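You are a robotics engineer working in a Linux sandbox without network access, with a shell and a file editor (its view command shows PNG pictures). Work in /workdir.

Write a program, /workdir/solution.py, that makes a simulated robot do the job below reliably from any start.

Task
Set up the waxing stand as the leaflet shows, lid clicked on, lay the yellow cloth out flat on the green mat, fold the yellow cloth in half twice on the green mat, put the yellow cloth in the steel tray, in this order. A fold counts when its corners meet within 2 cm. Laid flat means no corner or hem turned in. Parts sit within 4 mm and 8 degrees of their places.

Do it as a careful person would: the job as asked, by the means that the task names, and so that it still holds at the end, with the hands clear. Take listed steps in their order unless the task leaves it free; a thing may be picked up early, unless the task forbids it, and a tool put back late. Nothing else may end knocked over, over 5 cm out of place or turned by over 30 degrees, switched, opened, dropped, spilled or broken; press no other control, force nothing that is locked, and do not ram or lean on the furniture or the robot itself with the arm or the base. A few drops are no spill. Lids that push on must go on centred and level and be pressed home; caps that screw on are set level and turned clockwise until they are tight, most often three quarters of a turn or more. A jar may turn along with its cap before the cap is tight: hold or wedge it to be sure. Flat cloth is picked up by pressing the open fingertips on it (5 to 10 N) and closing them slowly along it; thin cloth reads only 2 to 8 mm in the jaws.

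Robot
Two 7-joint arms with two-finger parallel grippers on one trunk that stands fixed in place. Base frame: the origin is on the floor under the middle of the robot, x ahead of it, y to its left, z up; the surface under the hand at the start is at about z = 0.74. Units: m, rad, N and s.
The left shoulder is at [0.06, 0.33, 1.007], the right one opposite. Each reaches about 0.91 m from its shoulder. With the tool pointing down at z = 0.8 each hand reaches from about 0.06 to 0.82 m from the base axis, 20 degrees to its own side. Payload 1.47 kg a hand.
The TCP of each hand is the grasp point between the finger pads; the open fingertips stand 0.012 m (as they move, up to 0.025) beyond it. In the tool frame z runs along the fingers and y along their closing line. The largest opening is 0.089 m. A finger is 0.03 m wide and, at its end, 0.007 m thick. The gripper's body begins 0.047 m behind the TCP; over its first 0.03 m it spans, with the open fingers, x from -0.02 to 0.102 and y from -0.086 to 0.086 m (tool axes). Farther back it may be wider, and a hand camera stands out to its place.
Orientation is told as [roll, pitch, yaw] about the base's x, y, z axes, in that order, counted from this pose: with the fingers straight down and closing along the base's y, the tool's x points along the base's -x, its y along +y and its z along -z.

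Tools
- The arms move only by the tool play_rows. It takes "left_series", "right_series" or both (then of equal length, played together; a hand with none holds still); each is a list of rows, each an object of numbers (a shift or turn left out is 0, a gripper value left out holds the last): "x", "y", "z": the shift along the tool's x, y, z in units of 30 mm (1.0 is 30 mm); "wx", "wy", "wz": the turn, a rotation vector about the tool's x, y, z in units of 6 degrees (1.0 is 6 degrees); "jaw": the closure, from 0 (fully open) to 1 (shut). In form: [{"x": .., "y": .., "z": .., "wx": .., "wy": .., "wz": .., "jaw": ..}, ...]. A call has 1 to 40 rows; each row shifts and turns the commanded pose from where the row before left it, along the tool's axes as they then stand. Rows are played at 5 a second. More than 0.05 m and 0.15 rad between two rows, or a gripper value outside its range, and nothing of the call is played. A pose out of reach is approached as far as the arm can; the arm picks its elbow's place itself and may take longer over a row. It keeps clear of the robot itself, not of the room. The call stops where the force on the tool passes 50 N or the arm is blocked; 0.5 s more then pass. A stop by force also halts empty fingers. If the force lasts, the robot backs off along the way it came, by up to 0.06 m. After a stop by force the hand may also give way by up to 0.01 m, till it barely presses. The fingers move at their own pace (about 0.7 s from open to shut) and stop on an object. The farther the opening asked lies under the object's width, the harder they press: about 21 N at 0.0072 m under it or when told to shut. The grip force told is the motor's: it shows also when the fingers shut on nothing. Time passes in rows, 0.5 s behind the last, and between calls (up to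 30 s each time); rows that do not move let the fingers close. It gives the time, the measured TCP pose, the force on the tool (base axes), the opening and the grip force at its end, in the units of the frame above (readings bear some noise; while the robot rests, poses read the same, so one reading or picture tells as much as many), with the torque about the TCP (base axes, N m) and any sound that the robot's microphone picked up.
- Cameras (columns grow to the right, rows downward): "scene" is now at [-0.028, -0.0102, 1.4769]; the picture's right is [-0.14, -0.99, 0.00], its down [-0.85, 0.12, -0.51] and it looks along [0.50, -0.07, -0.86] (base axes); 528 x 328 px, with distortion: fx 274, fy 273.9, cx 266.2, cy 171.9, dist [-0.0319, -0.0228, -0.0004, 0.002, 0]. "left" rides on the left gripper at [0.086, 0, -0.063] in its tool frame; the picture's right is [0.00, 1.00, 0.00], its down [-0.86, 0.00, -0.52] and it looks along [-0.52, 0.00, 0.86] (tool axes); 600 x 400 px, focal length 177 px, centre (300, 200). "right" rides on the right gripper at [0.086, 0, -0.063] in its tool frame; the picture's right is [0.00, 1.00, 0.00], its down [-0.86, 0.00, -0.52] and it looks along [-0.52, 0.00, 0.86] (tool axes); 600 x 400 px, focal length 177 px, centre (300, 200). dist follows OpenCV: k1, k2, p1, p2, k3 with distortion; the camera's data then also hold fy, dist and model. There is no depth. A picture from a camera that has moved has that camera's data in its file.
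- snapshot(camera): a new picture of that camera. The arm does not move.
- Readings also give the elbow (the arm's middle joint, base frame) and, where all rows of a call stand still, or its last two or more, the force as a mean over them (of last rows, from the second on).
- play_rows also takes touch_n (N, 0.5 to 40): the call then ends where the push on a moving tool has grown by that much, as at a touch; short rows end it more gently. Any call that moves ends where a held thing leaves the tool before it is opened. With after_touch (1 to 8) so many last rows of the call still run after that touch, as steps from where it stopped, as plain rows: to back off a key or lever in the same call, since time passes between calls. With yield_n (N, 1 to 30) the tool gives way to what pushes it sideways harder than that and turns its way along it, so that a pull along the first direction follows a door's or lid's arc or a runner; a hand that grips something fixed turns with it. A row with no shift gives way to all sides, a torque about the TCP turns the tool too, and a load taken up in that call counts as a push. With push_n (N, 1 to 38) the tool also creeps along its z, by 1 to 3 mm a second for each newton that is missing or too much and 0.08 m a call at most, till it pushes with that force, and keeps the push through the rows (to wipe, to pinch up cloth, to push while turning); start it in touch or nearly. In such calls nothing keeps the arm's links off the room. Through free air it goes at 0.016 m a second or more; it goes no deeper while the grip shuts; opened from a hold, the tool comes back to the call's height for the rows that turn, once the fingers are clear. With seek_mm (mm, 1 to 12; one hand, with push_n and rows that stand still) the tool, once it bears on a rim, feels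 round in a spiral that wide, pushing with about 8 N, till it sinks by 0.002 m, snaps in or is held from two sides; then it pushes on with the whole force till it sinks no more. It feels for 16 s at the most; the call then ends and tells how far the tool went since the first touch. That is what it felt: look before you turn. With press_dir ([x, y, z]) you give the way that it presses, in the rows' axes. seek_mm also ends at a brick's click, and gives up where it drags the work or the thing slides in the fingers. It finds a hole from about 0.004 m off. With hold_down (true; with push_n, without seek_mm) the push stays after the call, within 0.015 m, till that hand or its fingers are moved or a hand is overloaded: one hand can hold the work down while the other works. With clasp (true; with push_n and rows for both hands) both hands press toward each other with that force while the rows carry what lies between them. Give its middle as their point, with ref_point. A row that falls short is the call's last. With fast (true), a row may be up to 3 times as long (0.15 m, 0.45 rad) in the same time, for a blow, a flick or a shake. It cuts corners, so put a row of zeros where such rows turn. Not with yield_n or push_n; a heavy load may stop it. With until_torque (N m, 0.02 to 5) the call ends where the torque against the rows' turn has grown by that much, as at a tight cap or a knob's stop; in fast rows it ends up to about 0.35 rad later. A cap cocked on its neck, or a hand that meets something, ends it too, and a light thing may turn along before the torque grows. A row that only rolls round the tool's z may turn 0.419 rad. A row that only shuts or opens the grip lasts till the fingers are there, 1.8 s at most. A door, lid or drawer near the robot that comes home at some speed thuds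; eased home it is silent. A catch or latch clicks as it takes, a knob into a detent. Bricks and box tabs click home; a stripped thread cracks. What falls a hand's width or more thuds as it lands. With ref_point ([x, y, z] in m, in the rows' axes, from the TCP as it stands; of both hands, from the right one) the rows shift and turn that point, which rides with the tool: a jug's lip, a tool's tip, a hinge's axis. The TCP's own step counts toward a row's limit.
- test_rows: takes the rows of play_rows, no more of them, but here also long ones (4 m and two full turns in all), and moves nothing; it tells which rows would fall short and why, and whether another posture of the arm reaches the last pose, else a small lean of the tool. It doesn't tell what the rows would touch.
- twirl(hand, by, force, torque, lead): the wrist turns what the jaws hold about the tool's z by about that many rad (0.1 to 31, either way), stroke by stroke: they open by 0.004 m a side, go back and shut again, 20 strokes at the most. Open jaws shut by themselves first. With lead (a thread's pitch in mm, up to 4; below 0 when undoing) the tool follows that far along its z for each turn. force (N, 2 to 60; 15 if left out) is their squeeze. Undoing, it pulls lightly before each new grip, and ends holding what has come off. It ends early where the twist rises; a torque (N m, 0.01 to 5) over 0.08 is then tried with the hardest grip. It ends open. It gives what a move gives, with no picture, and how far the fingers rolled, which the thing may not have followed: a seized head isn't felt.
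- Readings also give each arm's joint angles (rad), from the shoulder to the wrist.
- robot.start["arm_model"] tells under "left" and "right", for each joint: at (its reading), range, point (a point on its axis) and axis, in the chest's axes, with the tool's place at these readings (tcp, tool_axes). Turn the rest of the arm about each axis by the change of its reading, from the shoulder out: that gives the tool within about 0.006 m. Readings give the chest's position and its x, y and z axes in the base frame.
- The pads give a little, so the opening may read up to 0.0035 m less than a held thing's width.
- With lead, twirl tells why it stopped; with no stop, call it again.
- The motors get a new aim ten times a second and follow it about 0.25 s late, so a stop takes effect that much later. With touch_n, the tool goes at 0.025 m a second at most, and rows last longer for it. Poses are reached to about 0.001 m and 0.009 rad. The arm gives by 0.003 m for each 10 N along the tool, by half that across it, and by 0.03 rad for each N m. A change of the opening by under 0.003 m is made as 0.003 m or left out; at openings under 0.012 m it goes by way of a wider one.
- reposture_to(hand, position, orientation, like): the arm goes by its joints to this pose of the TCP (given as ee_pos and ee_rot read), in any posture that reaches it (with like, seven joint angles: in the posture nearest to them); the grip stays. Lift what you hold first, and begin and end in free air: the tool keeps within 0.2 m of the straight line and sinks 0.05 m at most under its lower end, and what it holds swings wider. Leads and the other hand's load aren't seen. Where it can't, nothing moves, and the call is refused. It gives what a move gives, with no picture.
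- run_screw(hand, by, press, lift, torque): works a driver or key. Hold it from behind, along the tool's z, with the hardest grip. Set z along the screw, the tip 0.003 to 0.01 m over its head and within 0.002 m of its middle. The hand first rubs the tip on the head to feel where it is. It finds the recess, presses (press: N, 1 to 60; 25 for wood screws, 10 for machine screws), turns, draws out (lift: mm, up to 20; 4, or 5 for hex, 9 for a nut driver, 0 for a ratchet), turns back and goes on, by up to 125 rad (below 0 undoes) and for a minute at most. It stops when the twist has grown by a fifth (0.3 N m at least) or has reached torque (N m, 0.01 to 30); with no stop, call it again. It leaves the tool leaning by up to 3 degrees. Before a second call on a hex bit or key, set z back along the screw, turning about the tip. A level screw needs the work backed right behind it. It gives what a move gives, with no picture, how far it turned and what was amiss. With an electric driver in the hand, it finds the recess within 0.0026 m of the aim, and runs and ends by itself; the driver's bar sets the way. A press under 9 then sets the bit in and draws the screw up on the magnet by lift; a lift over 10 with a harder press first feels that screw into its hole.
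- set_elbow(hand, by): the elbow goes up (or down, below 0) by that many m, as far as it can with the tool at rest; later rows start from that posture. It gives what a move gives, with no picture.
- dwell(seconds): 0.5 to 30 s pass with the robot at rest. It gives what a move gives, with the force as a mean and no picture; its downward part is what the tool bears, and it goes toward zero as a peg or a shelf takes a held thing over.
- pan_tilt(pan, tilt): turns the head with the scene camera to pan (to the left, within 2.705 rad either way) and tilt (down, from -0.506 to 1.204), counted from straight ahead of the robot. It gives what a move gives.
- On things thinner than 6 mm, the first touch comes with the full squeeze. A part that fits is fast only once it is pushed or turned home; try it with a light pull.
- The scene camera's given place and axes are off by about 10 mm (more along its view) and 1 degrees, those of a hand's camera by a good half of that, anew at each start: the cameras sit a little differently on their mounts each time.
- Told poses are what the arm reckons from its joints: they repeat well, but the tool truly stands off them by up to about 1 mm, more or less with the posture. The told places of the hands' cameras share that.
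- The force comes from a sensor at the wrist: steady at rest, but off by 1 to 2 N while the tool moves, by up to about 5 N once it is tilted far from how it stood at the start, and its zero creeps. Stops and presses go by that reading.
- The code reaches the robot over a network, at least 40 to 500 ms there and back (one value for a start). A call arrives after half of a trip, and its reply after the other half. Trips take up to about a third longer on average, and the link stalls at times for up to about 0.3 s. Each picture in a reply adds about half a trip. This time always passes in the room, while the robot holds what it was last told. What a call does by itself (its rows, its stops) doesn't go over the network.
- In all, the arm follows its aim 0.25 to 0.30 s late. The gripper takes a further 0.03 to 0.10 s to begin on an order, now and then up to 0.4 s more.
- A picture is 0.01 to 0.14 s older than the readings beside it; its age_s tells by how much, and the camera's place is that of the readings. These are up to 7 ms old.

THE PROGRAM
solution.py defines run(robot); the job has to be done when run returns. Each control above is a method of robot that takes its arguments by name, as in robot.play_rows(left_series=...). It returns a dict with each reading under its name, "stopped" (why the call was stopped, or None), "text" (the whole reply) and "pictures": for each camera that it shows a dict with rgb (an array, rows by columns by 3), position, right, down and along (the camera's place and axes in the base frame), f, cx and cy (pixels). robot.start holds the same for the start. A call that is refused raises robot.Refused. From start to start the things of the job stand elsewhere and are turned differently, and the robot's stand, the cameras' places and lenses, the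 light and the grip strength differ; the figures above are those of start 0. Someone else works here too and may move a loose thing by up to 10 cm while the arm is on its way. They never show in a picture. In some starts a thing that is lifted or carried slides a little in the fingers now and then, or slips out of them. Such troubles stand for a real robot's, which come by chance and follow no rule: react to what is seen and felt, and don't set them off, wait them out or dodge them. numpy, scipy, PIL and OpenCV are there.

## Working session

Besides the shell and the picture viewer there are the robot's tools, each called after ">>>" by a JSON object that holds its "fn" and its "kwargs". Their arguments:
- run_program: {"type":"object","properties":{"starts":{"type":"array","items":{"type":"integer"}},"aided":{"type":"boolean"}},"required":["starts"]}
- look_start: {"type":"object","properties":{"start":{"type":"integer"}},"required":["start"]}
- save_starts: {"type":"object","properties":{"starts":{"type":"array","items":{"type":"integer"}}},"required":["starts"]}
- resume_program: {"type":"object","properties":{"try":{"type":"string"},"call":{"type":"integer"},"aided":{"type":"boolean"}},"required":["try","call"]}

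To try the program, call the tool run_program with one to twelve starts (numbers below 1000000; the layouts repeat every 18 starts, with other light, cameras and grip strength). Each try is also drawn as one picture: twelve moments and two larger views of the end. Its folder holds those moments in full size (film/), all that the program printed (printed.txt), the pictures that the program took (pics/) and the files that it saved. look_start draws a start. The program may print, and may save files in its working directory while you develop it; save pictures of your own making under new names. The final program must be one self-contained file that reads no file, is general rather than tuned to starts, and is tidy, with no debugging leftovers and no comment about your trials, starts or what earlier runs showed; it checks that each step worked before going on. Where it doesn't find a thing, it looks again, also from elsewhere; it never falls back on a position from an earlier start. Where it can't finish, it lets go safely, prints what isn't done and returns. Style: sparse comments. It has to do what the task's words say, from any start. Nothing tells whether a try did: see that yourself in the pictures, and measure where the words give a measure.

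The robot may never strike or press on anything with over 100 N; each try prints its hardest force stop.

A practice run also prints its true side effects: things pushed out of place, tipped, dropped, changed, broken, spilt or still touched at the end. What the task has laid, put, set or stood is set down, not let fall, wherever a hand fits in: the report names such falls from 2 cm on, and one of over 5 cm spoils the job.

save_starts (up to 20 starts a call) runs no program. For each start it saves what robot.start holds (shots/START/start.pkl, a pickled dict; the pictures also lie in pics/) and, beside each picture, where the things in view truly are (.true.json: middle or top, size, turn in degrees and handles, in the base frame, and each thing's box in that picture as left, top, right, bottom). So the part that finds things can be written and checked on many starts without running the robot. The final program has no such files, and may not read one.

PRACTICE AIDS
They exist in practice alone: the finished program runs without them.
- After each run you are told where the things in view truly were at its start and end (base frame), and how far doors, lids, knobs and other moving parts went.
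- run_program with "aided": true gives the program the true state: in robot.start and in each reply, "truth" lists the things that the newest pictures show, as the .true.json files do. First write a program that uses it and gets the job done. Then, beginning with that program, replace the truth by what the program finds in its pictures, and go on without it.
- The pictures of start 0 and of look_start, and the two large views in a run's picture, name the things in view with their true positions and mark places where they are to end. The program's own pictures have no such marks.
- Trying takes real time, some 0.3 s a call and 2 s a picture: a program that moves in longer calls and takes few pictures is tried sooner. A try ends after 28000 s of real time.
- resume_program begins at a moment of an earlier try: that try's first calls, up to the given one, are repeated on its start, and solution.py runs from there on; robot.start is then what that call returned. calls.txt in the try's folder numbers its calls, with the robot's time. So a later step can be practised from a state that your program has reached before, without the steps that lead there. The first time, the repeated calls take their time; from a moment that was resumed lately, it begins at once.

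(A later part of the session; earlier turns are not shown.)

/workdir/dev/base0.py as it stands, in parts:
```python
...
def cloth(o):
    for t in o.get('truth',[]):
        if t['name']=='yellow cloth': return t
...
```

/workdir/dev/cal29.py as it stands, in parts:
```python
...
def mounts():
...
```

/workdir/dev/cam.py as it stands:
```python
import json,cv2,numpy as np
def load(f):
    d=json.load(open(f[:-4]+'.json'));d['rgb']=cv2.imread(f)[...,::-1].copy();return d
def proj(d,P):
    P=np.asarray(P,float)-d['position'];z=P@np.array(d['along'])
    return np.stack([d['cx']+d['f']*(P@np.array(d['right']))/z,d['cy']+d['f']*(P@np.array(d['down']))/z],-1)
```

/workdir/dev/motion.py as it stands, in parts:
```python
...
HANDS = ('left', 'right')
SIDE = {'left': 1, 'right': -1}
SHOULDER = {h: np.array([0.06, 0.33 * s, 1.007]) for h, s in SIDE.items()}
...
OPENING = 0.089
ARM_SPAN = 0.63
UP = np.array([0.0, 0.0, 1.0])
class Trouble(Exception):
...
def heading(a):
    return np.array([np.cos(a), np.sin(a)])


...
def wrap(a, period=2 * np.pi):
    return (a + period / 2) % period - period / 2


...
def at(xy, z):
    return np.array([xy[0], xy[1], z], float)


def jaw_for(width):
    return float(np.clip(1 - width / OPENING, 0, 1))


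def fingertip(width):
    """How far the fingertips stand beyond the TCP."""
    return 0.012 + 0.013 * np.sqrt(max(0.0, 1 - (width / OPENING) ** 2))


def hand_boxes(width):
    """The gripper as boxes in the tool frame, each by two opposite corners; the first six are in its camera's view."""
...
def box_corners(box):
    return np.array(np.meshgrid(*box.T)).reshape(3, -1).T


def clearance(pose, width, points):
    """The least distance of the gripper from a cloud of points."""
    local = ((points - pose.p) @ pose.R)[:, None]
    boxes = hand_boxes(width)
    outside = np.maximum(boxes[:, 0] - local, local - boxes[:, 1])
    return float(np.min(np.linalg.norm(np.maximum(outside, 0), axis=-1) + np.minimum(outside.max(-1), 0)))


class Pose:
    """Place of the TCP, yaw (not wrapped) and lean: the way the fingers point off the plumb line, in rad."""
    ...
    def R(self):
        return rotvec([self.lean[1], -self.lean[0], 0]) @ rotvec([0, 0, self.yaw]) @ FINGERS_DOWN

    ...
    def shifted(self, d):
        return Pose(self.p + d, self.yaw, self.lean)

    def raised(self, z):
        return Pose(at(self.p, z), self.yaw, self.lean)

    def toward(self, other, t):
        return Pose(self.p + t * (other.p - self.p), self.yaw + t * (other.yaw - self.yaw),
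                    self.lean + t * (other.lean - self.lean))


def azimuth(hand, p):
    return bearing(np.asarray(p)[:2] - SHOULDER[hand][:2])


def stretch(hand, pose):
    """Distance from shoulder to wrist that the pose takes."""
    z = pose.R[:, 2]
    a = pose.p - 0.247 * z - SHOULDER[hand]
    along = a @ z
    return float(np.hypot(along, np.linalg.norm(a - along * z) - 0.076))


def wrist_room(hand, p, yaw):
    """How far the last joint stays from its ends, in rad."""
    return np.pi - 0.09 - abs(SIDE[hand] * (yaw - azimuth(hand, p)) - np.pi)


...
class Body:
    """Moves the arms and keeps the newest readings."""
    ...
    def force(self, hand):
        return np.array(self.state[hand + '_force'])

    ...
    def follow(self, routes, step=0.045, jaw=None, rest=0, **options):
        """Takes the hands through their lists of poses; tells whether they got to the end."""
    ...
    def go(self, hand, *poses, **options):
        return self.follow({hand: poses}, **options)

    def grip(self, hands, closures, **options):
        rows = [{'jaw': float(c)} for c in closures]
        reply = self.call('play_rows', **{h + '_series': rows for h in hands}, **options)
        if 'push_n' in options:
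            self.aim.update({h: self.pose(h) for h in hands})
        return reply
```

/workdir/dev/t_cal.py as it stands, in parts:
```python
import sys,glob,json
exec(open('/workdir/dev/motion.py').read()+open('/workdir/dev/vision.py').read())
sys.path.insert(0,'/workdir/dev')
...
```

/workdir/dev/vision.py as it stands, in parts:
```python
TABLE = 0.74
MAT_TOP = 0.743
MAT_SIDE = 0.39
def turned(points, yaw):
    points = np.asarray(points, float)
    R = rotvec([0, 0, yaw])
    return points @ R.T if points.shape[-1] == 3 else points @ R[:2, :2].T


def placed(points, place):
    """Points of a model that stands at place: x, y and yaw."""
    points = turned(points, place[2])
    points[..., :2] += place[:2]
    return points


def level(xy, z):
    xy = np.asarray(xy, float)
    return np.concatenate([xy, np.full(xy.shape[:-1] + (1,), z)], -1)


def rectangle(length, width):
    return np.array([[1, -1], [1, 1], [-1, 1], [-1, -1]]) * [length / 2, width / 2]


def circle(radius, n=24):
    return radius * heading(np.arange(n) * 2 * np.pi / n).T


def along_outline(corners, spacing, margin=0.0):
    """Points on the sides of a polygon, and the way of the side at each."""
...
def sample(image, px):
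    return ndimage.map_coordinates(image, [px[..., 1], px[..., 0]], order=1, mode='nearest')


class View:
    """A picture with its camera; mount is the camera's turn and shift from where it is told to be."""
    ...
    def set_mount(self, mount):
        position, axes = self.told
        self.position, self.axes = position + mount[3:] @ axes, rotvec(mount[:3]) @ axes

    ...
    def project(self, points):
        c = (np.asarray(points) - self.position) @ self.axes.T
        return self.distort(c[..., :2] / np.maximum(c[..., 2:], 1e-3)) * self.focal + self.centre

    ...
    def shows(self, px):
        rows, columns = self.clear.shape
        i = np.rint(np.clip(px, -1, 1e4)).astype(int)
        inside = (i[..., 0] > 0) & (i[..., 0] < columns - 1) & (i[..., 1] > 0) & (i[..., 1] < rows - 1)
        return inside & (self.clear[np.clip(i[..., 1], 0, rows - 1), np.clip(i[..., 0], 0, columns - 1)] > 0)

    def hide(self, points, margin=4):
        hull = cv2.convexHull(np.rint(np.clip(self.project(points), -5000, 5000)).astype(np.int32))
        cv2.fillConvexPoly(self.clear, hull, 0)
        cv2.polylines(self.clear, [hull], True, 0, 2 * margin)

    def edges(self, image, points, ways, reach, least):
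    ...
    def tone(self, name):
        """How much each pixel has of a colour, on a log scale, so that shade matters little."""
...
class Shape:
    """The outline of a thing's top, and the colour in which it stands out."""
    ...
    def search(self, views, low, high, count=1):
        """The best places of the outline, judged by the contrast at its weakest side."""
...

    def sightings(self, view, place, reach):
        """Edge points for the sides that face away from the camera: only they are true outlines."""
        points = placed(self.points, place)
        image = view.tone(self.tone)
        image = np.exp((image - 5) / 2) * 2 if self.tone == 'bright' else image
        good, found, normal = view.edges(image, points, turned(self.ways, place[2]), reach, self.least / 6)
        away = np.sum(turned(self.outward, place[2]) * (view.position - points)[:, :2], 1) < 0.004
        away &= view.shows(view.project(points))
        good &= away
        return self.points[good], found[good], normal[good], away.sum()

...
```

```bash
cd /workdir; cat > dev/site.py <<'E'


MAT = Shape(rectangle(MAT_SIDE, MAT_SIDE), MAT_TOP, 'green', 0.15, cell=0.007, yaws=(-0.8, 0.8))
PLATE = Shape(rectangle(0.25, 0.1), 0.748, 'bright', 0.3, cell=0.004)
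LEAFLET = Shape(rectangle(0.03, 0.42), 0.745, 'bright', 0.4, cell=0.005, sides=(1, 2, 3), yaws=(-0.7, 0.7))
CAMERA = np.array([0.086, 0, -0.063])
PARK = {h: Pose([0.34, 0.42 * s, 1.06], 2.6 * s) for h, s in SIDE.items()}


def prism(outline, place, low, high):
    points = along_outline(outline, 0.008)[0]
    heights = np.linspace(low, high, int((high - low) / 0.012) + 2)
    return placed(np.concatenate([level(points, z) for z in heights]), place)


def strain(hand, pose):
    """What a pose costs the arm; infinite out of reach."""
    span = stretch(hand, pose)
    if not 0.135 < span < ARM_SPAN or wrist_room(hand, pose.p, pose.yaw) < 0.12:
        return np.inf
    return 40 * max(0, 0.19 - span) + 20 * max(0, span - 0.6) + 2.5 * np.linalg.norm(pose.lean)


def own_yaw(hand, p, yaw):
    """The same yaw, counted as the hand's last joint can take it."""
    middle = azimuth(hand, p) + SIDE[hand] * np.pi
    return middle + wrap(yaw - middle)


def drawn_in(hand, pose):
    while stretch(hand, pose) > ARM_SPAN:
        pose = pose.shifted(at(-0.005 * heading(azimuth(hand, pose.p)), 0))
    return pose


class Site:
    """What is known of the table, and moves that keep clear of it."""

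    def __init__(self, body):
        self.body = body
        self.mounts = {}
        self.obstacles = {}
        self.mat = self.leaflet = None

    def cloud(self, but=()):
        return np.concatenate([[[0, 0, 0]]] + [c for name, c in self.obstacles.items() if name not in but])

    def room(self, pose, width, cloud):
        corners = np.concatenate([box_corners(box) for box in hand_boxes(width)[[1, 2, 4, 5, 6, 7, 8]]])
        near = cloud[np.linalg.norm(cloud - pose.p + 0.1 * pose.R[:, 2], axis=1) < 0.25]
        above = np.min(corners @ pose.R[2]) + pose.p[2] - TABLE
        return min(above, clearance(pose, width, near)) if len(near) else above

    def other_hand(self, hand):
        other = HANDS[hand == 'left']
        pose = self.body.aim[other]
        corners = np.concatenate([box_corners(box) for box in hand_boxes(self.body.width(other))])
        wrist = pose.p - 0.27 * pose.R[:, 2]
        arm = np.linspace(wrist, self.body.state[other + '_elbow'], 8)[:, None] + 0.06 * np.r_[np.eye(3), -np.eye(3)]
        return np.concatenate([corners @ pose.R.T + pose.p, arm.reshape(-1, 3)])

    def route(self, hand, goal, floor, width, but=()):
        """The lowest clear way up, across and down."""
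        here, cloud = self.body.aim[hand], np.r_[self.cloud(but), self.other_hand(hand)]
        options = []
        for rise in np.arange(0, 0.2, 0.03):
            a, b = (drawn_in(hand, p.raised(max(p.p[2], floor + rise))) for p in (here, goal))
            for share in (0.5, 0.0, 1.0):
                middle = a.toward(b, share)
                middle = drawn_in(hand, Pose((a.p + b.p) / 2, middle.yaw, middle.lean))
                poses = [p.toward(q, t) for p, q in ((a, middle), (middle, b)) for t in np.linspace(0, 1, 7)]
                room = min(self.room(p, width, cloud) for p in poses)
                sound = all(stretch(hand, p) > 0.135 and wrist_room(hand, p.p, p.yaw) > 0 for p in poses)
                options.append((min(room, 0.02) - (not sound), -len(options), [a, middle, b, goal]))
                if options[-1][0] >= 0.02:
                    return options[-1][2]
        return max(options)[2]

    def tuck(self, hand):
        elbow = np.array(self.body.state[hand + '_elbow'])[:2] - SHOULDER[hand][:2]
        if SIDE[hand] * (elbow @ heading(azimuth(hand, self.body.aim[hand].p) + np.pi / 2)) > 0.07:
            self.body.call('set_elbow', hand=hand, by=0.2)

    def travel(self, hand, goal, floor=0.86, jaw=None, but=(), **options):
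        body = self.body
        width = body.width(hand) if jaw is None else max(body.width(hand), OPENING * (1 - jaw))
        self.tuck(hand)
        arrived = body.go(hand, *self.route(hand, goal, floor, width, but), jaw=jaw, rest=2, **options)
        self.tuck(hand)
        return arrived

    def park(self, *hands):
        for hand in hands:
            self.travel(hand, PARK[hand], floor=0.95)

    def look(self, camera):
        view = View(self.body.call('snapshot', camera=camera)['pictures'][camera], self.mounts.get(camera, np.zeros(6)))
        if camera in HANDS:
            pose = self.body.pose(camera)
            for box in [*hand_boxes(self.body.width(camera))[:6], np.array([(-0.03, -0.056, -0.056), (0.032, 0.056, -0.045)])]:
                view.hide(box_corners(box) @ pose.R.T + pose.p, 3)
        if self.leaflet is not None:
            view.hide(self.obstacles['leaflet'][(self.obstacles['leaflet'] - view.position) @ view.axes[2] > 0.02], 0)
        return view

    def viewpoint(self, hand, point, yaw=None, lean=None):
        """A pose that brings the hand's camera to the point or as near to it as may be."""
        cloud, way = np.r_[self.cloud(), self.other_hand(hand)], heading(azimuth(hand, point))
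        wish = self.body.aim[hand].yaw if yaw is None else own_yaw(hand, point, yaw)
        options = []
        for turn in np.arange(-3, 3.1, 0.25):
            for tilt in [0 * way, 0.2 * way, 0.4 * way] if lean is None else [lean]:
                for back in (0, 0.02, 0.05, 0.1, 0.15, 0.2, 0.3, -0.05, -0.1):
                    pose = Pose(point, wish + turn, tilt)
                    pose = pose.shifted(at(-back * way, 0) - pose.R @ CAMERA)
                    cost = strain(hand, pose) + 25 * abs(back) + abs(turn) * (0.3 if yaw is None else 4)
                    options.append((cost, len(options), pose))
        for cost, _, pose in sorted(options):
            if np.isfinite(cost) and self.room(pose, OPENING, cloud) > 0.02:
                return pose
        raise Trouble('found no place to look from')

    def look_from(self, hand, point, yaw=None, lean=None, jaw=None):
        self.travel(hand, self.viewpoint(hand, point, yaw, lean), jaw=jaw)
        return self.look(hand)

    def find_mat(self):
        self.body.follow({h: [self.body.aim[h].raised(max(1.03, self.body.aim[h].p[2]))] for h in HANDS}, jaw=1)
        self.park(*HANDS)
        for head in (None, (0, 1.0), (0.4, 0.9), (-0.4, 0.9), (0, 0.7)):
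            if head:
                self.body.call('pan_tilt', pan=head[0], tilt=head[1])
            view = self.look('scene')
            for place in MAT.search([view], (0.25, -0.5), (0.85, 0.5)):
                self.mat, share = MAT.fit([view], place)
                if share > 0.4:
                    return
        raise Trouble('the green mat is not to be seen')

    def calibrate(self, camera, views):
        """Finds how a camera really sits, from the mat's edges in its pictures."""
        x = np.r_[np.zeros(6), self.mat]
        doubt = np.r_[[0.02] * 3, [0.01] * 3, [0.02, 0.02, 0.05] if camera in HANDS else [1e-5] * 3]

        def misfit(y, seen):
            for view in views:
                view.set_mount(y[:6])
            return np.r_[MAT.misfit(views, seen, y[6:]), (y - np.r_[np.zeros(6), self.mat]) / doubt]

        for reach in (25, 8, 3, 2):
            seen = [MAT.sightings(view, x[6:], reach, all_sides=True) for view in views]
            x = least_squares(misfit, x, loss='cauchy', f_scale=reach / 6, x_scale=doubt, args=(seen,)).x
            off = misfit(x, seen)[:-9]
        if np.sum(np.abs(off) < 1) < 100 * len(views):
            return False
        self.mounts[camera], self.mat = x[:6], x[6:]
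        return True

    def study_mat(self, hand):
        side, views = SIDE[hand], []
        for attempt in range(2):
            for ahead, aside, height, yaw, lean in ((0.05, 0.2, 0.28, 3.1, 0), (0.05, -0.05, 0.2, 3.1, 0),
                                                    (-0.1, -0.1, 0.25, 1.6, 0), (0.0, -0.05, 0.25, 1.6, 0.4),
                                                    (-0.1, 0.1, 0.3, 0.3, 0)):
                point = at(self.mat[:2] + [ahead, side * aside], TABLE + height + 0.03 * attempt)
                views.append(self.look_from(hand, point, side * yaw, np.array([0, -side * lean]), jaw=1))
            if self.calibrate(hand, views):
                return views
        raise Trouble(f'the {hand} camera does not show the mat clearly')

    def note_leaflet(self, views):
        for place in LEAFLET.search(views, self.mat[:2] + [0.1, -0.3], self.mat[:2] + [0.45, 0.7]):
            across, up = np.meshgrid(np.linspace(-0.22, 0.22, 23), np.linspace(0, 1, 18))
            sheet = np.stack([0.193 * up - 0.018, across, TABLE + 0.268 * up], -1).reshape(-1, 3)
            self.leaflet, self.obstacles['leaflet'] = place, placed(sheet, place)
            for view in views:
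                view.hide(self.obstacles['leaflet'][(self.obstacles['leaflet'] - view.position) @ view.axes[2] > 0.02], 0)
E
cat > dev/stand.py <<'E'


PLATE_TOP = 0.748
RING, SLOTS = -0.085, (0.005, 0.095)


class Part:
    """A part of the stand. Each grip is the turn of the hand against the part, the width and a cost."""

    def __init__(self, name, shape, height, grips, finger_floor, seat, foot):
        self.name, self.shape, self.height, self.grips = name, shape, height, grips
        self.finger_floor, self.seat, self.foot = finger_floor, seat, foot

    def cloud(self, place, foot=TABLE):
        top = min(self.height, self.shape.z - TABLE + 0.005)
        return np.r_[prism(self.shape.outline, place, foot, foot + top),
                     prism(circle(0.009, 8), place, foot + top, foot + self.height)]


def all_round(width):
    return [(turn, width, 0) for turn in np.arange(24) * np.pi / 12]


REST = Shape(rectangle(0.016, 0.07), 0.789, 'blue', 0.25, solid_from=0.743)
REST_GRIPS = [(np.pi / 2, 0.016, 0), (-np.pi / 2, 0.016, 0), (0, 0.07, 1.5), (np.pi, 0.07, 1.5)]
PARTS = [
    Part('pot', Shape(circle(0.0235), 0.798, 'red', 0.3), 0.058, all_round(0.05), 0.026, RING, PLATE_TOP),
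    Part('lid', Shape(circle(0.028), 0.756, 'red', 0.3, solid_from=0.742), 0.016, all_round(0.056), 0.0025, RING, 0.794),
    Part('dauber', Shape(circle(0.0205), 0.78, 'orange', 0.2), 0.074, all_round(0.018), 0.045, RING, 0.772),
    Part('first rest', REST, 0.054, REST_GRIPS, 0.017, SLOTS[0], PLATE_TOP),
    Part('second rest', REST, 0.054, REST_GRIPS, 0.017, SLOTS[1], PLATE_TOP),
    Part('billet', Shape(rectangle(0.14, 0.04), 0.764, 'bright', 0.4, cell=0.003), 0.024,
         [(0, 0.04, 0), (np.pi, 0.04, 0)], 0.003, np.mean(SLOTS), 0.786)]


class Stand:
    """Sets up the waxing stand with the left hand."""
    hand = 'left'

    def __init__(self, site):
        self.site, self.body = site, site.body
        self.plate = None
        self.loose = {}
        self.left = list(PARTS)

    def overview(self, attempt=0):
        site = self.site
        spots = ([(0.1, 0.28, 3.1), (0.1, 0.5, 3.1), (-0.05, 0.38, 1.7)],
                 [(0.15, 0.1, 3.1), (0.15, 0.4, 2.3), (-0.05, 0.25, 0.5)])[attempt % 2]
        return [site.look_from(self.hand, at(site.mat[:2] + (x, y), TABLE + 0.33), yaw, jaw=1) for x, y, yaw in spots]

    def area(self):
        return self.site.mat[:2] + [-0.2, -0.15], self.site.mat[:2] + [0.36, 0.7]

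    def find_parts(self, views):
        for shape in dict.fromkeys(part.shape for part in self.left):
            parts = [part for part in self.left if part.shape is shape]
            taken = [p for name, p in self.loose.items() if name not in [part.name for part in parts]]
            places = [p for p in shape.search(views, *self.area(), count=5) if not self.on_plate(p)
                      and all(np.linalg.norm(p[:2] - q[:2]) > 0.025 for q in taken)]
            for part, place in zip(parts, places):
                self.note(part, shape.fit(views, place, (3, 2))[0])

    def on_plate(self, place):
        return np.all(np.abs(turned(place[:2] - self.plate[:2], -self.plate[2])) < [0.125, 0.05])

    def note(self, part, place):
        self.loose[part.name] = place
        self.site.obstacles[part.name] = part.cloud(place)

    def find_plate(self, views):
        site = self.site
        for place in PLATE.search(views, *self.area()):
            views = [site.look_from(self.hand, at(placed([[along, 0.0]], place)[0], TABLE + 0.21), place[2] + np.pi / 2)
                     for along in (-0.06, 0.06)]
            place, share = PLATE.fit(views, place)
            if share > 0.5:
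                self.plate = min((place + [0, 0, turn] for turn in (0, np.pi)), key=lambda p: -self.slot_marks(views, p))
                site.obstacles['plate'] = np.r_[
                    prism(circle(0.032), self.seat(RING), PLATE_TOP, 0.77),
                    np.concatenate([prism(rectangle(0.028, 0.084), self.seat(s), PLATE_TOP, 0.762) for s in SLOTS])]
                return True
        return False

    @staticmethod
    def slot_marks(views, place):
        """How much straight edge there is where the outer slot would be with the plate lying this way round."""
        across = np.arange(-0.018, 0.0181, 0.001) + SLOTS[1]
        grid = np.stack(np.meshgrid(across, np.linspace(-0.03, 0.03, 25), [0.758]), -1)[:, :, 0]
        total = 0
        for view in views:
            px = view.project(placed(grid, place))
            if view.shows(px).all():
                total += np.abs(np.median(np.diff(sample(view.tone('bright'), px), axis=1), axis=0)).sum()
        return total

    def seat(self, along):
        return np.r_[placed([[along, 0.0]], self.plate)[0], self.plate[2]]

    def survey(self, mat_views):
        site = self.site
        for attempt in range(3):
            views = self.overview(attempt)
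            site.calibrate(self.hand, mat_views + views)
            if site.leaflet is None:
                site.note_leaflet(views + mat_views[-1:])
            if self.plate is not None or self.find_plate(views):
                self.find_parts(views)
                if len(self.loose) == len(self.left):
                    return
        if self.plate is None:
            raise Trouble('the base plate is not to be seen')

    def locate(self, part):
        """The part's place from straight above, looking for it anew if it is not where it was."""
        site, shape = self.site, part.shape
        for attempt in range(4):
            place = self.loose.get(part.name)
            for _ in range(0 if place is None else 3):
                height = 0.16 if shape.radius < 0.05 else 0.25
                view = site.look_from(self.hand, at(place, shape.z + height), jaw=0)
                found = shape.search([view], place[:2] - 0.02, place[:2] + 0.02)
                if not found:
                    break
                fitted, share = shape.fit([view], found[0], (4, 2))
                moved, place = np.linalg.norm(fitted[:2] - place[:2]), fitted
                if share > 0.6 and moved < 0.008:
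                    self.note(part, place)
                    return place
            self.loose.clear()
            self.find_parts(self.overview(attempt))
        raise Trouble(f'the {part.name} is not to be found')

    def holds(self, part, place, foot, turns, width, lean):
        """Poses of the hand that hold the part at this place."""
        depth, drop = min(0.012, part.height / 2), 0.015 * abs(np.sin(lean))
        for turn in turns:
            yaw = own_yaw(self.hand, place, place[2] + turn)
            pose = Pose(at(place, foot + part.finger_floor + depth * np.cos(lean) + drop), yaw, lean * heading(yaw))
            yield pose.shifted((depth - fingertip(width)) * pose.R[:, 2])

    def cost(self, pose, width, cloud, lift):
        cost = max(strain(self.hand, pose), strain(self.hand, pose.shifted(lift * UP)))
        if np.isfinite(cost):
            room = min(self.site.room(pose.shifted(z * UP), width, cloud) for z in (0, lift / 2))
            cost += 300 * max(0, 0.012 - room) + 50 * (room < 0.001)
        return cost + 0.15 * abs(pose.yaw - self.body.aim[self.hand].yaw)

    def plan(self, part, place):
        """The best pair of poses for taking the part and for setting it in."""
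        cloud, seat = self.site.cloud(but=[part.name]), self.seat(part.seat)
        around = self.site.cloud(but=[part.name, 'plate'] + [p.name for p in PARTS[:3] if part in PARTS[:3]])
        best = (np.inf,)
        for lean in sorted(np.arange(-0.9, 0.91, 0.075), key=abs):
            if 5 * abs(lean) > best[0]:
                break
            for width in {grip[1] for grip in part.grips}:
                turns, _, extra = zip(*(grip for grip in part.grips if grip[1] == width))
                gap = min(OPENING, width + 0.022)
                take = min((self.cost(p, gap, cloud, part.height), i, p)
                           for i, p in enumerate(self.holds(part, place, TABLE, turns, width, lean)))
                if take[0] < best[0]:
                    put = min((self.cost(p, width + 0.012, around, 0.04), i, p)
                              for i, p in enumerate(self.holds(part, seat, part.foot, turns, width, lean)))
                    best = min(best, (take[0] + put[0] + extra[0], width, gap, take[2], put[2]), key=lambda b: b[0])
        if not np.isfinite(best[0]):
            raise Trouble(f'the {part.name} is out of reach')
        return best[1:]

    def take(self, part):
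        """Picks the part up; gives its width and the pose that sets it in."""
        body, site, hand = self.body, self.site, self.hand
        for _ in range(4):
            place = self.locate(part)
            width, gap, take, put = self.plan(part, place)
            above = take.shifted((part.height - part.finger_floor + 0.012) * UP)
            if not site.travel(hand, above, floor=0.85, jaw=jaw_for(gap), but=[part.name]):
                continue
            now, share = part.shape.fit([site.look(hand)], place, (6, 3))
            log('check', part.name, (now - place).round(4), round(share, 2), 'lean', take.lean.round(2), 'w', width)
            if share < 0.4 or np.linalg.norm(now[:2] - place[:2]) > 0.004:
                continue
            if body.go(hand, take, step=0.01, rest=1, touch_n=6):
                body.grip([hand], np.linspace(jaw_for(gap), jaw_for(width - 0.01), 5))
                body.grip([hand], [1])
                log('grip', body.width(hand), body.force(hand))
                if abs(body.width(hand) - width + 0.001) < 0.004:
                    return width, put
                body.grip([hand], [jaw_for(gap)] * 3)
            body.go(hand, above)
        raise Trouble(f'the {part.name} could not be gripped')

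    def carry(self, part, put):
        site, here = self.site, self.body.aim[self.hand]
        cloud = site.cloud(but=[part.name, 'leaflet'])
        path = np.linspace(here.p[:2], put.p[:2], 20)
        near = np.linalg.norm(cloud[:, None, :2] - path, axis=-1).min(1) < part.shape.radius + 0.035
        floor = cloud[near, 2].max() + 0.015 + here.p[2] - TABLE
        self.body.go(self.hand, here.shifted(0.02 * UP), step=0.01)
        return site.travel(self.hand, put.shifted(0.045 * UP), floor=floor, but=[part.name], step=0.03)

    def set_in(self, part, put):
        body, hand = self.body, self.hand
        down = [float(v) for v in -put.R[2]]
        body.go(hand, put.shifted(-0.005 * UP), step=0.004, touch_n=4)
        log('touch', (body.pose(hand).p - put.p).round(4), body.force(hand), body.state['text'][-200:].split('head pan')[-1])
        if part.name == 'lid':
            body.grip([hand], [1] * 10, push_n=20, press_dir=down)
            log('press', (body.pose(hand).p - put.p).round(4), body.force(hand), body.state['text'][:300])

    def fit(self, part):
        body, site, hand = self.body, self.site, self.hand
        width, put = self.take(part)
        truth(self, part, 'taken')
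        del self.loose[part.name]
        arrived = self.carry(part, put)
        log('carried', arrived, body.state['stopped'], body.state['left_elbow'], body.state['left_joint angles'])
        site.look(hand)
        truth(self, part, 'carried')
        self.set_in(part, put)
        body.grip([hand], [jaw_for(width + 0.012)] * 3)
        body.go(hand, body.aim[hand].shifted((part.height - part.finger_floor + 0.02) * UP), step=0.015, rest=2)
        site.obstacles[part.name] = part.cloud(self.seat(part.seat), part.foot)
        self.left.remove(part)
        site.look(hand)
        truth(self, part, 'set')

    def set_up(self):
        while self.left:
            self.fit(self.left[0])
E
cat > dev/log.py <<'E'


LOG = open('log.txt', 'w')
np.set_printoptions(precision=4, suppress=True, linewidth=200)
BODY = []
def log(*a):
    print('%6.1f' % BODY[0].state['clock'], '#%d' % COUNT[0], *a, file=LOG, flush=True)
COUNT = [0]
_init, _call = Body.__init__, Body.call
def init(s, robot):
    _init(s, robot); BODY.append(s)
def call(s, name, **k):
    COUNT[0] += 1
    o = _call(s, name, **k)
    extra = [l for l in o['text'].split('\n') if l and not any(l.startswith(w) for w in ('clock', 'left_', 'right_', 'chest', 'head', 'left joints', 'right joints', 'pictures', 'taken'))]
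    if extra: log('   >>', name, [e[:200] for e in extra])
    return o
Body.__init__, Body.call = init, call
def true(name):
    return [t for t in BODY[0].state.get('truth', []) if name in t['name']]
def truth(stand, part, tag):
    b = BODY[0]
    key = {'pot': 'wax pot', 'billet': 'sample billet'}.get(part.name, part.name.split()[-1])
    T = true(key)
    if T:
        p = b.pose('left').p
        t = min(T, key=lambda t: np.linalg.norm(t['centre'] - p))
        s = stand.seat(part.seat)
        log('   TRUE', tag, part.name, 'rel tcp', ((t['centre'] - p) * 1000).round(1), 'rel seat', ((t['centre'][:2] - s[:2]) * 1000).round(1), 'z', t['foot_top_z'], 'tilt', t['tilt'], 'yaw', round(np.degrees(wrap(np.radians(t['yaw']) - s[2], np.pi))))
E
python3 - <<'E'
s=open('/workdir/dev/vision.py').read()
s=s.replace("def sightings(self, view, place, reach):","def sightings(self, view, place, reach, all_sides=False):")
s=s.replace("[:, :2], 1) < 0.004\n        away &= view.shows(view.project(points))","[:, :2], 1) < 0.004\n        away = (away | all_sides) & view.shows(view.project(points))")
open('/workdir/dev/vision.py','w').write(s)
E
cat > mk.sh <<'E'
#!/bin/bash
cd /workdir; cat dev/motion.py dev/vision.py dev/site.py dev/stand.py $(ls dev/cloth.py 2>/dev/null) dev/log.py > solution.py; cat >> solution.py
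python3 -m py_compile solution.py
E
chmod +x mk.sh; ./mk.sh <<'E'
def run(robot):
    b=Body(robot);site=Site(b)
    site.find_mat();log('mat',site.mat)
    views=site.study_mat('left');log('mat',site.mat,site.mounts)
    st=Stand(site);st.survey(views);log('mat',site.mat,site.mounts,'leaflet',site.leaflet,'plate',st.plate,st.loose)
    st.set_up()
    site.park('left');site.look('scene')
E
```

```text
(no output)
```

>>> {"fn": "run_program", "kwargs": {"starts": [0], "aided": true}}

```text
start 0: the program crashed; ended at 51 s after 24 calls; force stops 0; side effects: none; picture: runs/031_start0/film.png
truly, at the start (base frame, m): wax pot middle [0.537, 0.386, 0.769], turned -16.0 degrees; felt dauber middle [0.383, 0.382, 0.777], turned -5.0 degrees; billet rest middle [0.43, 0.245, 0.767], turned 23.0 degrees; billet rest middle [0.6, 0.287, 0.767], turned -104.0 degrees; sample billet middle [0.55, 0.465, 0.752], turned 175.0 degrees; pot lid middle [0.51, 0.237, 0.748], turned -161.0 degrees; yellow cloth middle [0.429, -0.445, 0.763], its own corners [[0.423, -0.402, 0.745], [0.339, -0.497, 0.774], [0.42, -0.467, 0.774], [0.565, -0.412, 0.741]], 28% lying open; green mat top [0.435, -0.055, 0.743], turned -90.0 degrees; wax tray top [0.403, -0.431, 0.744], turned -117.0 degrees; steel tray middle [0.403, -0.431, 0.752], turned -117.0 degrees; leaflet middle [0.789, 0.153, 0.873], turned -90.0 degrees
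truly, at the end (base frame, m): wax pot middle [0.537, 0.386, 0.769], turned -16.0 degrees; felt dauber middle [0.383, 0.382, 0.777], turned -5.0 degrees; billet rest middle [0.43, 0.245, 0.767], turned 23.0 degrees; billet rest middle [0.6, 0.287, 0.767], turned -104.0 degrees; pot lid middle [0.51, 0.237, 0.748], turned -161.0 degrees; yellow cloth middle [0.429, -0.445, 0.763], its own corners [[0.423, -0.402, 0.745], [0.339, -0.497, 0.774], [0.42, -0.467, 0.774], [0.565, -0.412, 0.741]], 28% lying open; green mat top [0.435, -0.055, 0.743], turned -90.0 degrees; wax tray top [0.403, -0.431, 0.744], turned -117.0 degrees; steel tray middle [0.403, -0.431, 0.752], turned -117.0 degrees
Traceback (most recent call last):
  File "solution.py", line 858, in run
    st=Stand(site);st.survey(views);log('mat',site.mat,site.mounts,'leaflet',site.leaflet,'plate',st.plate,st.loose)
                   ~~~~~~~~~^^^^^^^
  File "solution.py", line 701, in survey
    if self.plate is not None or self.find_plate(views):
                                 ~~~~~~~~~~~~~~~^^^^^^^
  File "solution.py", line 668, in find_plate
    views = [site.look_from(self.hand, at(placed([[along, 0.0]], place)[0], TABLE + 0.21), place[2] + np.pi / 2)
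             ~~~~~~~~~~~~~~^^^^^^^^^^^^^^^^^^^^^^^^^^^^^^^^^^^^^^^^^^^^^^^^^^^^^^^^^^^^^^^^^^^^^^^^^^^^^^^^^^^^^
  File "solution.py", line 542, in look_from
    return self.look(hand)
           ~~~~~~~~~^^^^^^
  File "solution.py", line 520, in look
    view.hide(self.obstacles['leaflet'][(self.obstacles['leaflet'] - view.position) @ view.axes[2] > 0.02], 0)
    ~~~~~~~~~^^^^^^^^^^^^^^^^^^^^^^^^^^^^^^^^^^^^^^^^^^^^^^^^^^^^^^^^^^^^^^^^^^^^^^^^^^^^^^^^^^^^^^^^^^^^^^^^^
  File "solution.py", line 306, in hide
    cv2.fillConvexPoly(self.clear, hull, 0)
    ~~~~~~~~~~~~~~~~~~^^^^^^^^^^^^^^^^^^^^^
cv2.error: OpenCV(4.12.0) /io/opencv/modules/imgproc/src/drawing.cpp:2404: error: (-215:Assertion failed) points.checkVector(2, CV_32S) >= 0 in function 'fillConvexPoly'
```

```bash
cd /workdir; cat runs/031_start0/log.txt; python3 - <<'E'
s=open('/workdir/dev/vision.py').read()
s=s.replace('''        hull = cv2.convexHull(np.rint(np.clip(self.project(points), -5000, 5000)).astype(np.int32))
        cv2.fillConvexPoly(self.clear, hull, 0)
        cv2.polylines(self.clear, [hull], True, 0, 2 * margin)
''','''        points = points[(points - self.position) @ self.axes[2] > 0.01]
        if len(points):
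            hull = cv2.convexHull(np.rint(self.project(points)).astype(np.int32))
            cv2.fillConvexPoly(self.clear, hull, 0)
            cv2.polylines(self.clear, [hull], True, 0, 2 * margin)
''').replace("def hide(self, points, margin=4)","def hide(self, points, margin=3)")
open('/workdir/dev/vision.py','w').write(s)
s=open('/workdir/dev/site.py').read()
s=s.replace("view.hide(self.obstacles['leaflet'][(self.obstacles['leaflet'] - view.position) @ view.axes[2] > 0.02], 0)","view.hide(self.obstacles['leaflet'])").replace("pose.R.T + pose.p, 3)","pose.R.T + pose.p)")
open('/workdir/dev/site.py','w').write(s)
E
cat > dev/run_stand.py <<'E'
def run(robot):
    b=Body(robot);site=Site(b)
    site.find_mat();log('mat',site.mat)
    views=site.study_mat('left');log('mat',site.mat,site.mounts)
    st=Stand(site);st.survey(views);log('mat',site.mat,site.mounts,'leaflet',site.leaflet,'plate',st.plate,st.loose)
    st.set_up()
    site.park('left');site.look('scene')
E
./mk.sh < dev/run_stand.py; wc -l dev/*.py solution.py | tail -20
```

```text
   8.5 #3    >> set_elbow ['right hand out of reach, approached as far as the arm can: row 1']
  14.0 #5 mat [ 0.4447 -0.067   0.0121]
  28.1 #13    >> set_elbow ['left hand out of reach, approached as far as the arm can: row 1']
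  32.1 #16 mat [ 0.4347 -0.0554  0.0012] {'left': array([-0.0037, -0.0021, -0.014 , -0.0014, -0.0006,  0.0005])}
   77 dev/base0.py
   21 dev/cal29.py
    6 dev/cam.py
  121 dev/dbg.py
   13 dev/lay.py
   29 dev/log.py
  209 dev/motion.py
    7 dev/run_stand.py
  177 dev/site.py
  230 dev/stand.py
   38 dev/t_cal.py
   22 dev/t_parts.py
  210 dev/vision.py
  862 solution.py
 2022 total
```

>>> {"fn": "run_program", "kwargs": {"starts": [0], "aided": true}}

```text
start 0: the program crashed; ended at 265 s after 149 calls; force stops 0; side effects: none; picture: runs/032_start0/film.png
truly, at the start (base frame, m): wax pot middle [0.537, 0.386, 0.769], turned -16.0 degrees; felt dauber middle [0.383, 0.382, 0.777], turned -5.0 degrees; billet rest middle [0.43, 0.245, 0.767], turned 23.0 degrees; billet rest middle [0.6, 0.287, 0.767], turned -104.0 degrees; sample billet middle [0.55, 0.465, 0.752], turned 175.0 degrees; pot lid middle [0.51, 0.237, 0.748], turned -161.0 degrees; yellow cloth middle [0.429, -0.445, 0.763], its own corners [[0.423, -0.402, 0.745], [0.339, -0.497, 0.774], [0.42, -0.467, 0.774], [0.565, -0.412, 0.741]], 28% lying open; green mat top [0.435, -0.055, 0.743], turned -90.0 degrees; wax tray top [0.403, -0.431, 0.744], turned -117.0 degrees; steel tray middle [0.403, -0.431, 0.752], turned -117.0 degrees; leaflet middle [0.789, 0.153, 0.873], turned -90.0 degrees
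truly, at the end (base frame, m): wax pot middle [0.321, 0.366, 0.777], turned -17.0 degrees; felt dauber middle [0.319, 0.366, 0.811], turned -5.0 degrees; billet rest middle [0.43, 0.245, 0.767], turned 23.0 degrees; billet rest middle [0.6, 0.287, 0.767], turned -104.0 degrees; sample billet middle [0.55, 0.465, 0.752], turned 175.0 degrees; pot lid middle [0.321, 0.366, 0.806], turned -165.0 degrees; yellow cloth middle [0.429, -0.445, 0.763], its own corners [[0.423, -0.402, 0.745], [0.339, -0.497, 0.774], [0.42, -0.467, 0.774], [0.565, -0.412, 0.741]], 28% lying open; green mat top [0.435, -0.055, 0.743], turned -90.0 degrees; wax tray top [0.403, -0.431, 0.744], turned -117.0 degrees; steel tray middle [0.403, -0.431, 0.752], turned -117.0 degrees; leaflet middle [0.789, 0.153, 0.873], turned -90.0 degrees
Traceback (most recent call last):
  File "solution.py", line 861, in run
    st.set_up()
    ~~~~~~~~~^^
  File "solution.py", line 826, in set_up
    self.fit(self.left[0])
    ~~~~~~~~^^^^^^^^^^^^^^
  File "solution.py", line 809, in fit
    width, put = self.take(part)
                 ~~~~~~~~~^^^^^^
  File "solution.py", line 770, in take
    place = self.locate(part)
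  File "solution.py", line 728, in locate
    raise Trouble(f'the {part.name} is not to be found')
<run_path>.Trouble: the first rest is not to be found
```

```bash
cd /workdir; cat runs/032_start0/log.txt | cut -c1-420
```

```text
   8.4 #3    >> set_elbow ['right hand out of reach, approached as far as the arm can: row 1']
  13.9 #5 mat [ 0.4447 -0.067   0.0121]
  28.0 #13    >> set_elbow ['left hand out of reach, approached as far as the arm can: row 1']
  32.1 #16 mat [ 0.4347 -0.0554  0.0004] {'left': array([-0.0037, -0.0013, -0.0151, -0.0011, -0.0004,  0.0005])}
  53.0 #26 mat [ 0.4346 -0.0554  0.0013] {'left': array([-0.0037, -0.0015, -0.0143, -0.001 , -0.0006,  0.0004])} leaflet [0.6996 0.1546 0.0125] plate [0.319  0.2801 4.7132] {'pot': array([ 0.5375,  0.3856, -0.0013]), 'lid': array([0.5081, 0.2342, 0.0006]), 'dauber': array([0.3842, 0.3839, 0.0001]), 'first rest': array([0.4314, 0.2403, 0.2727]), 'second rest': array([0.6004, 0.2873, 1.2616]), 'billet': array([0.5494, 
  62.8 #30    >> set_elbow ['left hand out of reach, approached as far as the arm can: row 1']
  62.8 #31 check pot [0.0009 0.0004 0.4848] 1.0 lean [ 0. -0.] w 0.05
  68.4 #34 grip 0.0483 [0.2 0.  0. ]
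  68.4 #34    TRUE taken pot rel tcp [  0.6   0.3 -20.8] rel seat [218.1  19.9] z [0.74, 0.798] tilt 0 yaw 74
  73.1 #36 carried True None [-0.04, 0.2671, 1.2799] [-0.419, -0.571, 0.33, 2.925, 0.255, 0.778, -0.325]
  73.1 #37    TRUE carried pot rel tcp [  1.2   0.  -20.6] rel seat [ 0.1 -0.1] z [0.792, 0.851] tilt 0 yaw 75
  76.7 #38    >> play_rows ["stopped in row 13 (left hand): the force on the tool changed by as much as was asked; the commanded pose now lies on the row's line, as far along as the tool got"]
  76.7 #38 touch [-0.0005 -0.0001  0.0009] [0.5 0.2 0.3] , tilt: [-0.136, 1.042]
stopped in row 13 (left hand): the force on the tool changed by as much as was asked; the commanded pose now lies on the row's line, as far along as the tool got
  80.0 #41    TRUE set pot rel tcp [  0.6   0.3 -72.9] rel seat [ 0.1 -0.1] z [0.748, 0.806] tilt 0 yaw 75
  85.0 #45 check lid [ 0.     -0.0007  0.0714] 1.0 lean [ 0. -0.] w 0.056
  90.4 #48 grip 0.0548 [0.1 0.1 0. ]
  90.4 #48    TRUE taken lid rel tcp [  1.3   0.5 -16.6] rel seat [ 191.1 -126.1] z [0.74, 0.756] tilt 0 yaw -72
  95.0 #50 carried True None [-0.0519, 0.2549, 1.273] [-0.454, -0.632, 0.353, 2.887, 0.269, 0.876, -0.34]
  95.0 #51    TRUE carried lid rel tcp [  0.4   0.2 -16.3] rel seat [ 1.1 -0.1] z [0.839, 0.855] tilt 0 yaw -72
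  98.3 #52    >> play_rows ["stopped in row 13 (left hand): the force on the tool changed by as much as was asked; the commanded pose now lies on the row's line, as far along as the tool got"]
  98.3 #52 touch [-0.0004  0.0002  0.0053] [-0.2  0.1  0.8] , tilt: [-0.136, 1.042]
stopped in row 13 (left hand): the force on the tool changed by as much as was asked; the commanded pose now lies on the row's line, as far along as the tool got
 101.0 #53    >> play_rows ['heard: snap']
 101.0 #53 press [ 0.0034  0.0004 -0.0057] [-1.8  0.4 15.7] clock: 101.0
left_ee_pos: [0.3223, 0.3655, 0.8129]
left_ee_rot: [-0.003, 0.007, 3.142]
left_force: [-1.8, 0.4, 15.7]
left_mean force: [-2.54, 0.69, 14.42]
left_torque: [0.03, 0.04, 0.01]
left_gripper_width: 0.054
left_finger_force: 18.6
left_joint angles: [-0.454, -0.449, 0.387, 2.95, 0.283, 0.621, 
 105.0 #56    TRUE set lid rel tcp [  1.6   1.  -34. ] rel seat [2.1 0.9] z [0.798, 0.814] tilt 0 yaw -75
 109.8 #60 check dauber [-0.0023 -0.0012  0.029 ] 0.86 lean [0. 0.] w 0.018
 115.5 #63 grip 0.0181 [-0.1  0.1  0.1]
 115.5 #63    TRUE taken dauber rel tcp [ -0.2  -0.2 -32.9] rel seat [64.1 16.9] z [0.74, 0.814] tilt 0 yaw 85
 119.3 #65 carried True None [-0.066, 0.252, 1.265] [-0.443, -0.689, 0.316, 2.848, 0.244, 0.974, -0.337]
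 119.3 #66    TRUE carried dauber rel tcp [  0.6  -0.5 -32.8] rel seat [ 0.1 -0.1] z [0.817, 0.891] tilt 0 yaw 85
 122.8 #67    >> play_rows ["stopped in row 13 (left hand): the force on the tool changed by as much as was asked; the commanded pose now lies on the row's line, as far along as the tool got"]
 122.8 #67 touch [0.0002 0.0003 0.0024] [-0.2  0.   1.4] , tilt: [-0.136, 1.042]
stopped in row 13 (left hand): the force on the tool changed by as much as was asked; the commanded pose now lies on the row's line, as far along as the tool got
 126.1 #70    TRUE set dauber rel tcp [  0.2   0.6 -81.9] rel seat [0.1 0.9] z [0.774, 0.848] tilt 0 yaw 85
 176.4 #100 check first rest [0.0015 0.0031 0.0277] 0.25 lean [-0. -0.] w 0.07
 242.0 #136    >> set_elbow ['left hand out of reach, approached as far as the arm can: row 1']
```

```bash
cd /workdir; ls runs/032_start0/pics | grep png | tr '\n' ' '; cat > dev/off.py <<'E'
import sys,glob,json
sys.path.insert(0,'/workdir/dev')
from cam import load
exec(''.join(open(f'/workdir/dev/{n}.py').read() for n in ('motion','vision','site','stand')))
np.set_printoptions(precision=4,suppress=True,linewidth=200)
def pic(run,n,mount=np.zeros(6)): return View(load(glob.glob(f'/workdir/runs/{run}/pics/{n:03d}_*.png')[0]),np.array(mount))
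def draw(v,shape,place,k=70,scale=4):
    c=v.project(at(place,shape.z));o=np.rint(c).astype(int)-k
    im=cv2.getRectSubPix(v.rgb,(2*k,2*k),(o[0]+k-0.5,o[1]+k-0.5));im=cv2.resize(im,None,fx=scale,fy=scale,interpolation=cv2.INTER_CUBIC).clip(0,255).astype(np.uint8)[...,::-1].copy()
    for p in v.project(placed(shape.points,place)): cv2.circle(im,tuple(np.rint((p-o+0.5)*scale).astype(int)),2,(0,255,255),-1)
    for p in shape.sightings(v,place,3)[1]: cv2.circle(im,tuple(np.rint((p-o+0.5)*scale).astype(int)),2,(0,0,255),-1)
    return im
E
python3 - <<'E'
exec(open('/workdir/dev/off.py').read())
mt=[-0.0037,-0.0015,-0.0143,-0.001,-0.0006,0.0004]
ims=[]
for n in (72,100):
    v=pic('032_start0',n,mt);p=np.array([0.43,0.245,0.4])
    f=REST.search([v],p[:2]-0.02,p[:2]+0.02);print(f,getattr(REST,'last',0),v.position)
    print(REST.fit([v],f[0] if f else p,(4,2)))
    ims.append(draw(v,REST,p,80))
cv2.imwrite('/workdir/v/a.png',np.hstack(ims))
E
```

```text
000_left.png 000_right.png 000_scene.png 007_scene.png 009_left.png 012_left.png 014_left.png 018_left.png 021_left.png 024_left.png 026_left.png 029_left.png 032_left.png 034_left.png 037_left.png 040_left.png 048_left.png 053_left.png 055_left.png 058_left.png 065_left.png 072_left.png 074_left.png 076_left.png 084_left.png 089_left.png 091_left.png 093_left.png 096_left.png 098_left.png 100_left.png 103_left.png 105_left.png 107_left.png 110_left.png 112_left.png 115_left.png 117_left.png 120_left.png 122_left.png 124_left.png 126_left.png 129_left.png 131_left.png 133_left.png 136_left.png 138_left.png 140_left.png 143_left.png 145_left.png 147_left.png 150_left.png 152_left.png 154_left.png 157_left.png 159_left.png 161_left.png 163_left.png 167_left.png 169_left.png 171_left.png 173_left.png 176_left.png 178_left.png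 180_left.png [array([0.428 , 0.249 , 0.3342])] 0.27157092094421387 [0.4063 0.3651 0.9024]
(array([0.4295, 0.2495, 0.4037]), np.float64(0.4666666666666667))
[array([0.432 , 0.245 , 0.3342])] 0.42282748222351074 [0.5361 0.4457 1.0685]
(array([0.4347, 0.2427, 0.4427]), np.float64(0.7222222222222222))
```

View /workdir/v/a.png

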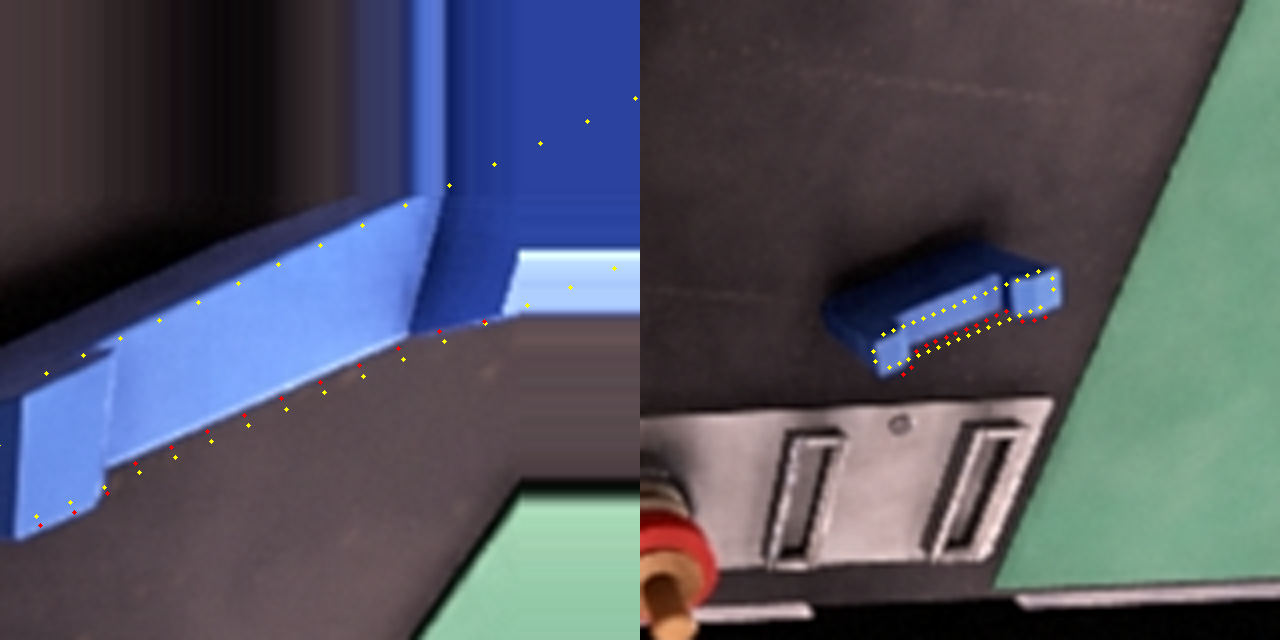

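```bash
cd /workdir; python3 - <<'E'
s=open('/workdir/dev/stand.py').read()
s=s.replace('''REST = Shape(rectangle(0.016, 0.07), 0.789, 'blue', 0.25, solid_from=0.743)
''','''REST = Shape(rectangle(0.016, 0.07), 0.778, 'blue', 0.2, solid_from=0.743)
REST.points[np.abs(REST.points[:, 1]) > 0.023, 2] = 0.794
''')
s=s.replace("top = min(self.height, self.shape.z - TABLE + 0.005)","top = min(self.height, self.shape.points[:, 2].max() - TABLE + 0.003)")
open('/workdir/dev/stand.py','w').write(s)
exec(open('/workdir/dev/off.py').read())
mt=np.array([-0.0037,-0.0015,-0.0143,-0.001,-0.0006,0.0004])
ims=[]
for f in sorted(glob.glob('/workdir/runs/032_start0/pics/*left.png')):
    v=View(load(f),mt);p=np.array([0.43,0.245,0.4])
    if v.position[2]>0.97 or np.linalg.norm(v.position[:2]-p[:2])>0.1: continue
    r=REST.search([v],p[:2]-0.02,p[:2]+0.02);q,sh=REST.fit([v],r[0] if r else p,(4,2))
    print(f[-12:],v.position,'%.2f'%REST.last,(q-p),'%.2f'%sh)
    if len(ims)<1 or (len(ims)==1 and np.linalg.norm(v.position[:2]-p[:2])>0.07): ims.append(draw(v,REST,q,80))
cv2.imwrite('/workdir/v/a.png',np.hstack(ims))
E
```

```text
055_left.png [0.5089 0.2349 0.9155] 0.50 [-0.0028  0.0004  0.0421] 0.89
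091_left.png [0.4321 0.2406 0.9478] 0.36 [ 0.001  -0.0088  0.0179] 0.28
093_left.png [0.4312 0.2434 0.9479] 0.37 [ 0.0017 -0.0086  0.0813] 0.31
096_left.png [0.4285 0.2474 0.9481] 0.34 [ 0.0025 -0.0038 -0.0004] 0.56
105_left.png [0.4338 0.2395 0.9482] 0.34 [0.002  0.0003 0.0019] 0.53
107_left.png [0.4325 0.2468 0.9475] 0.36 [ 0.0007 -0.0003 -0.0613] 0.44
110_left.png [0.4351 0.2433 0.9474] 0.33 [ 0.0046 -0.0047 -0.2118] 0.22
140_left.png [0.4335 0.2406 0.9472] 0.32 [0.0021 0.0004 0.0001] 0.56
143_left.png [0.432  0.2468 0.9473] 0.34 [ 0.0007 -0.0002 -0.0589] 0.44
145_left.png [0.432  0.2468 0.9472] 0.36 [ 0.0007 -0.0002 -0.0613] 0.42
169_left.png [0.4337 0.2405 0.9465] 0.33 [ 0.0021  0.0007 -0.0019] 0.56
171_left.png [0.4323 0.247  0.9466] 0.31 [ 0.0007 -0.0002 -0.0687] 0.44
173_left.png [0.4322 0.2461 0.9466] 0.32 [0.0016 0.0017 0.1191] 0.36
```

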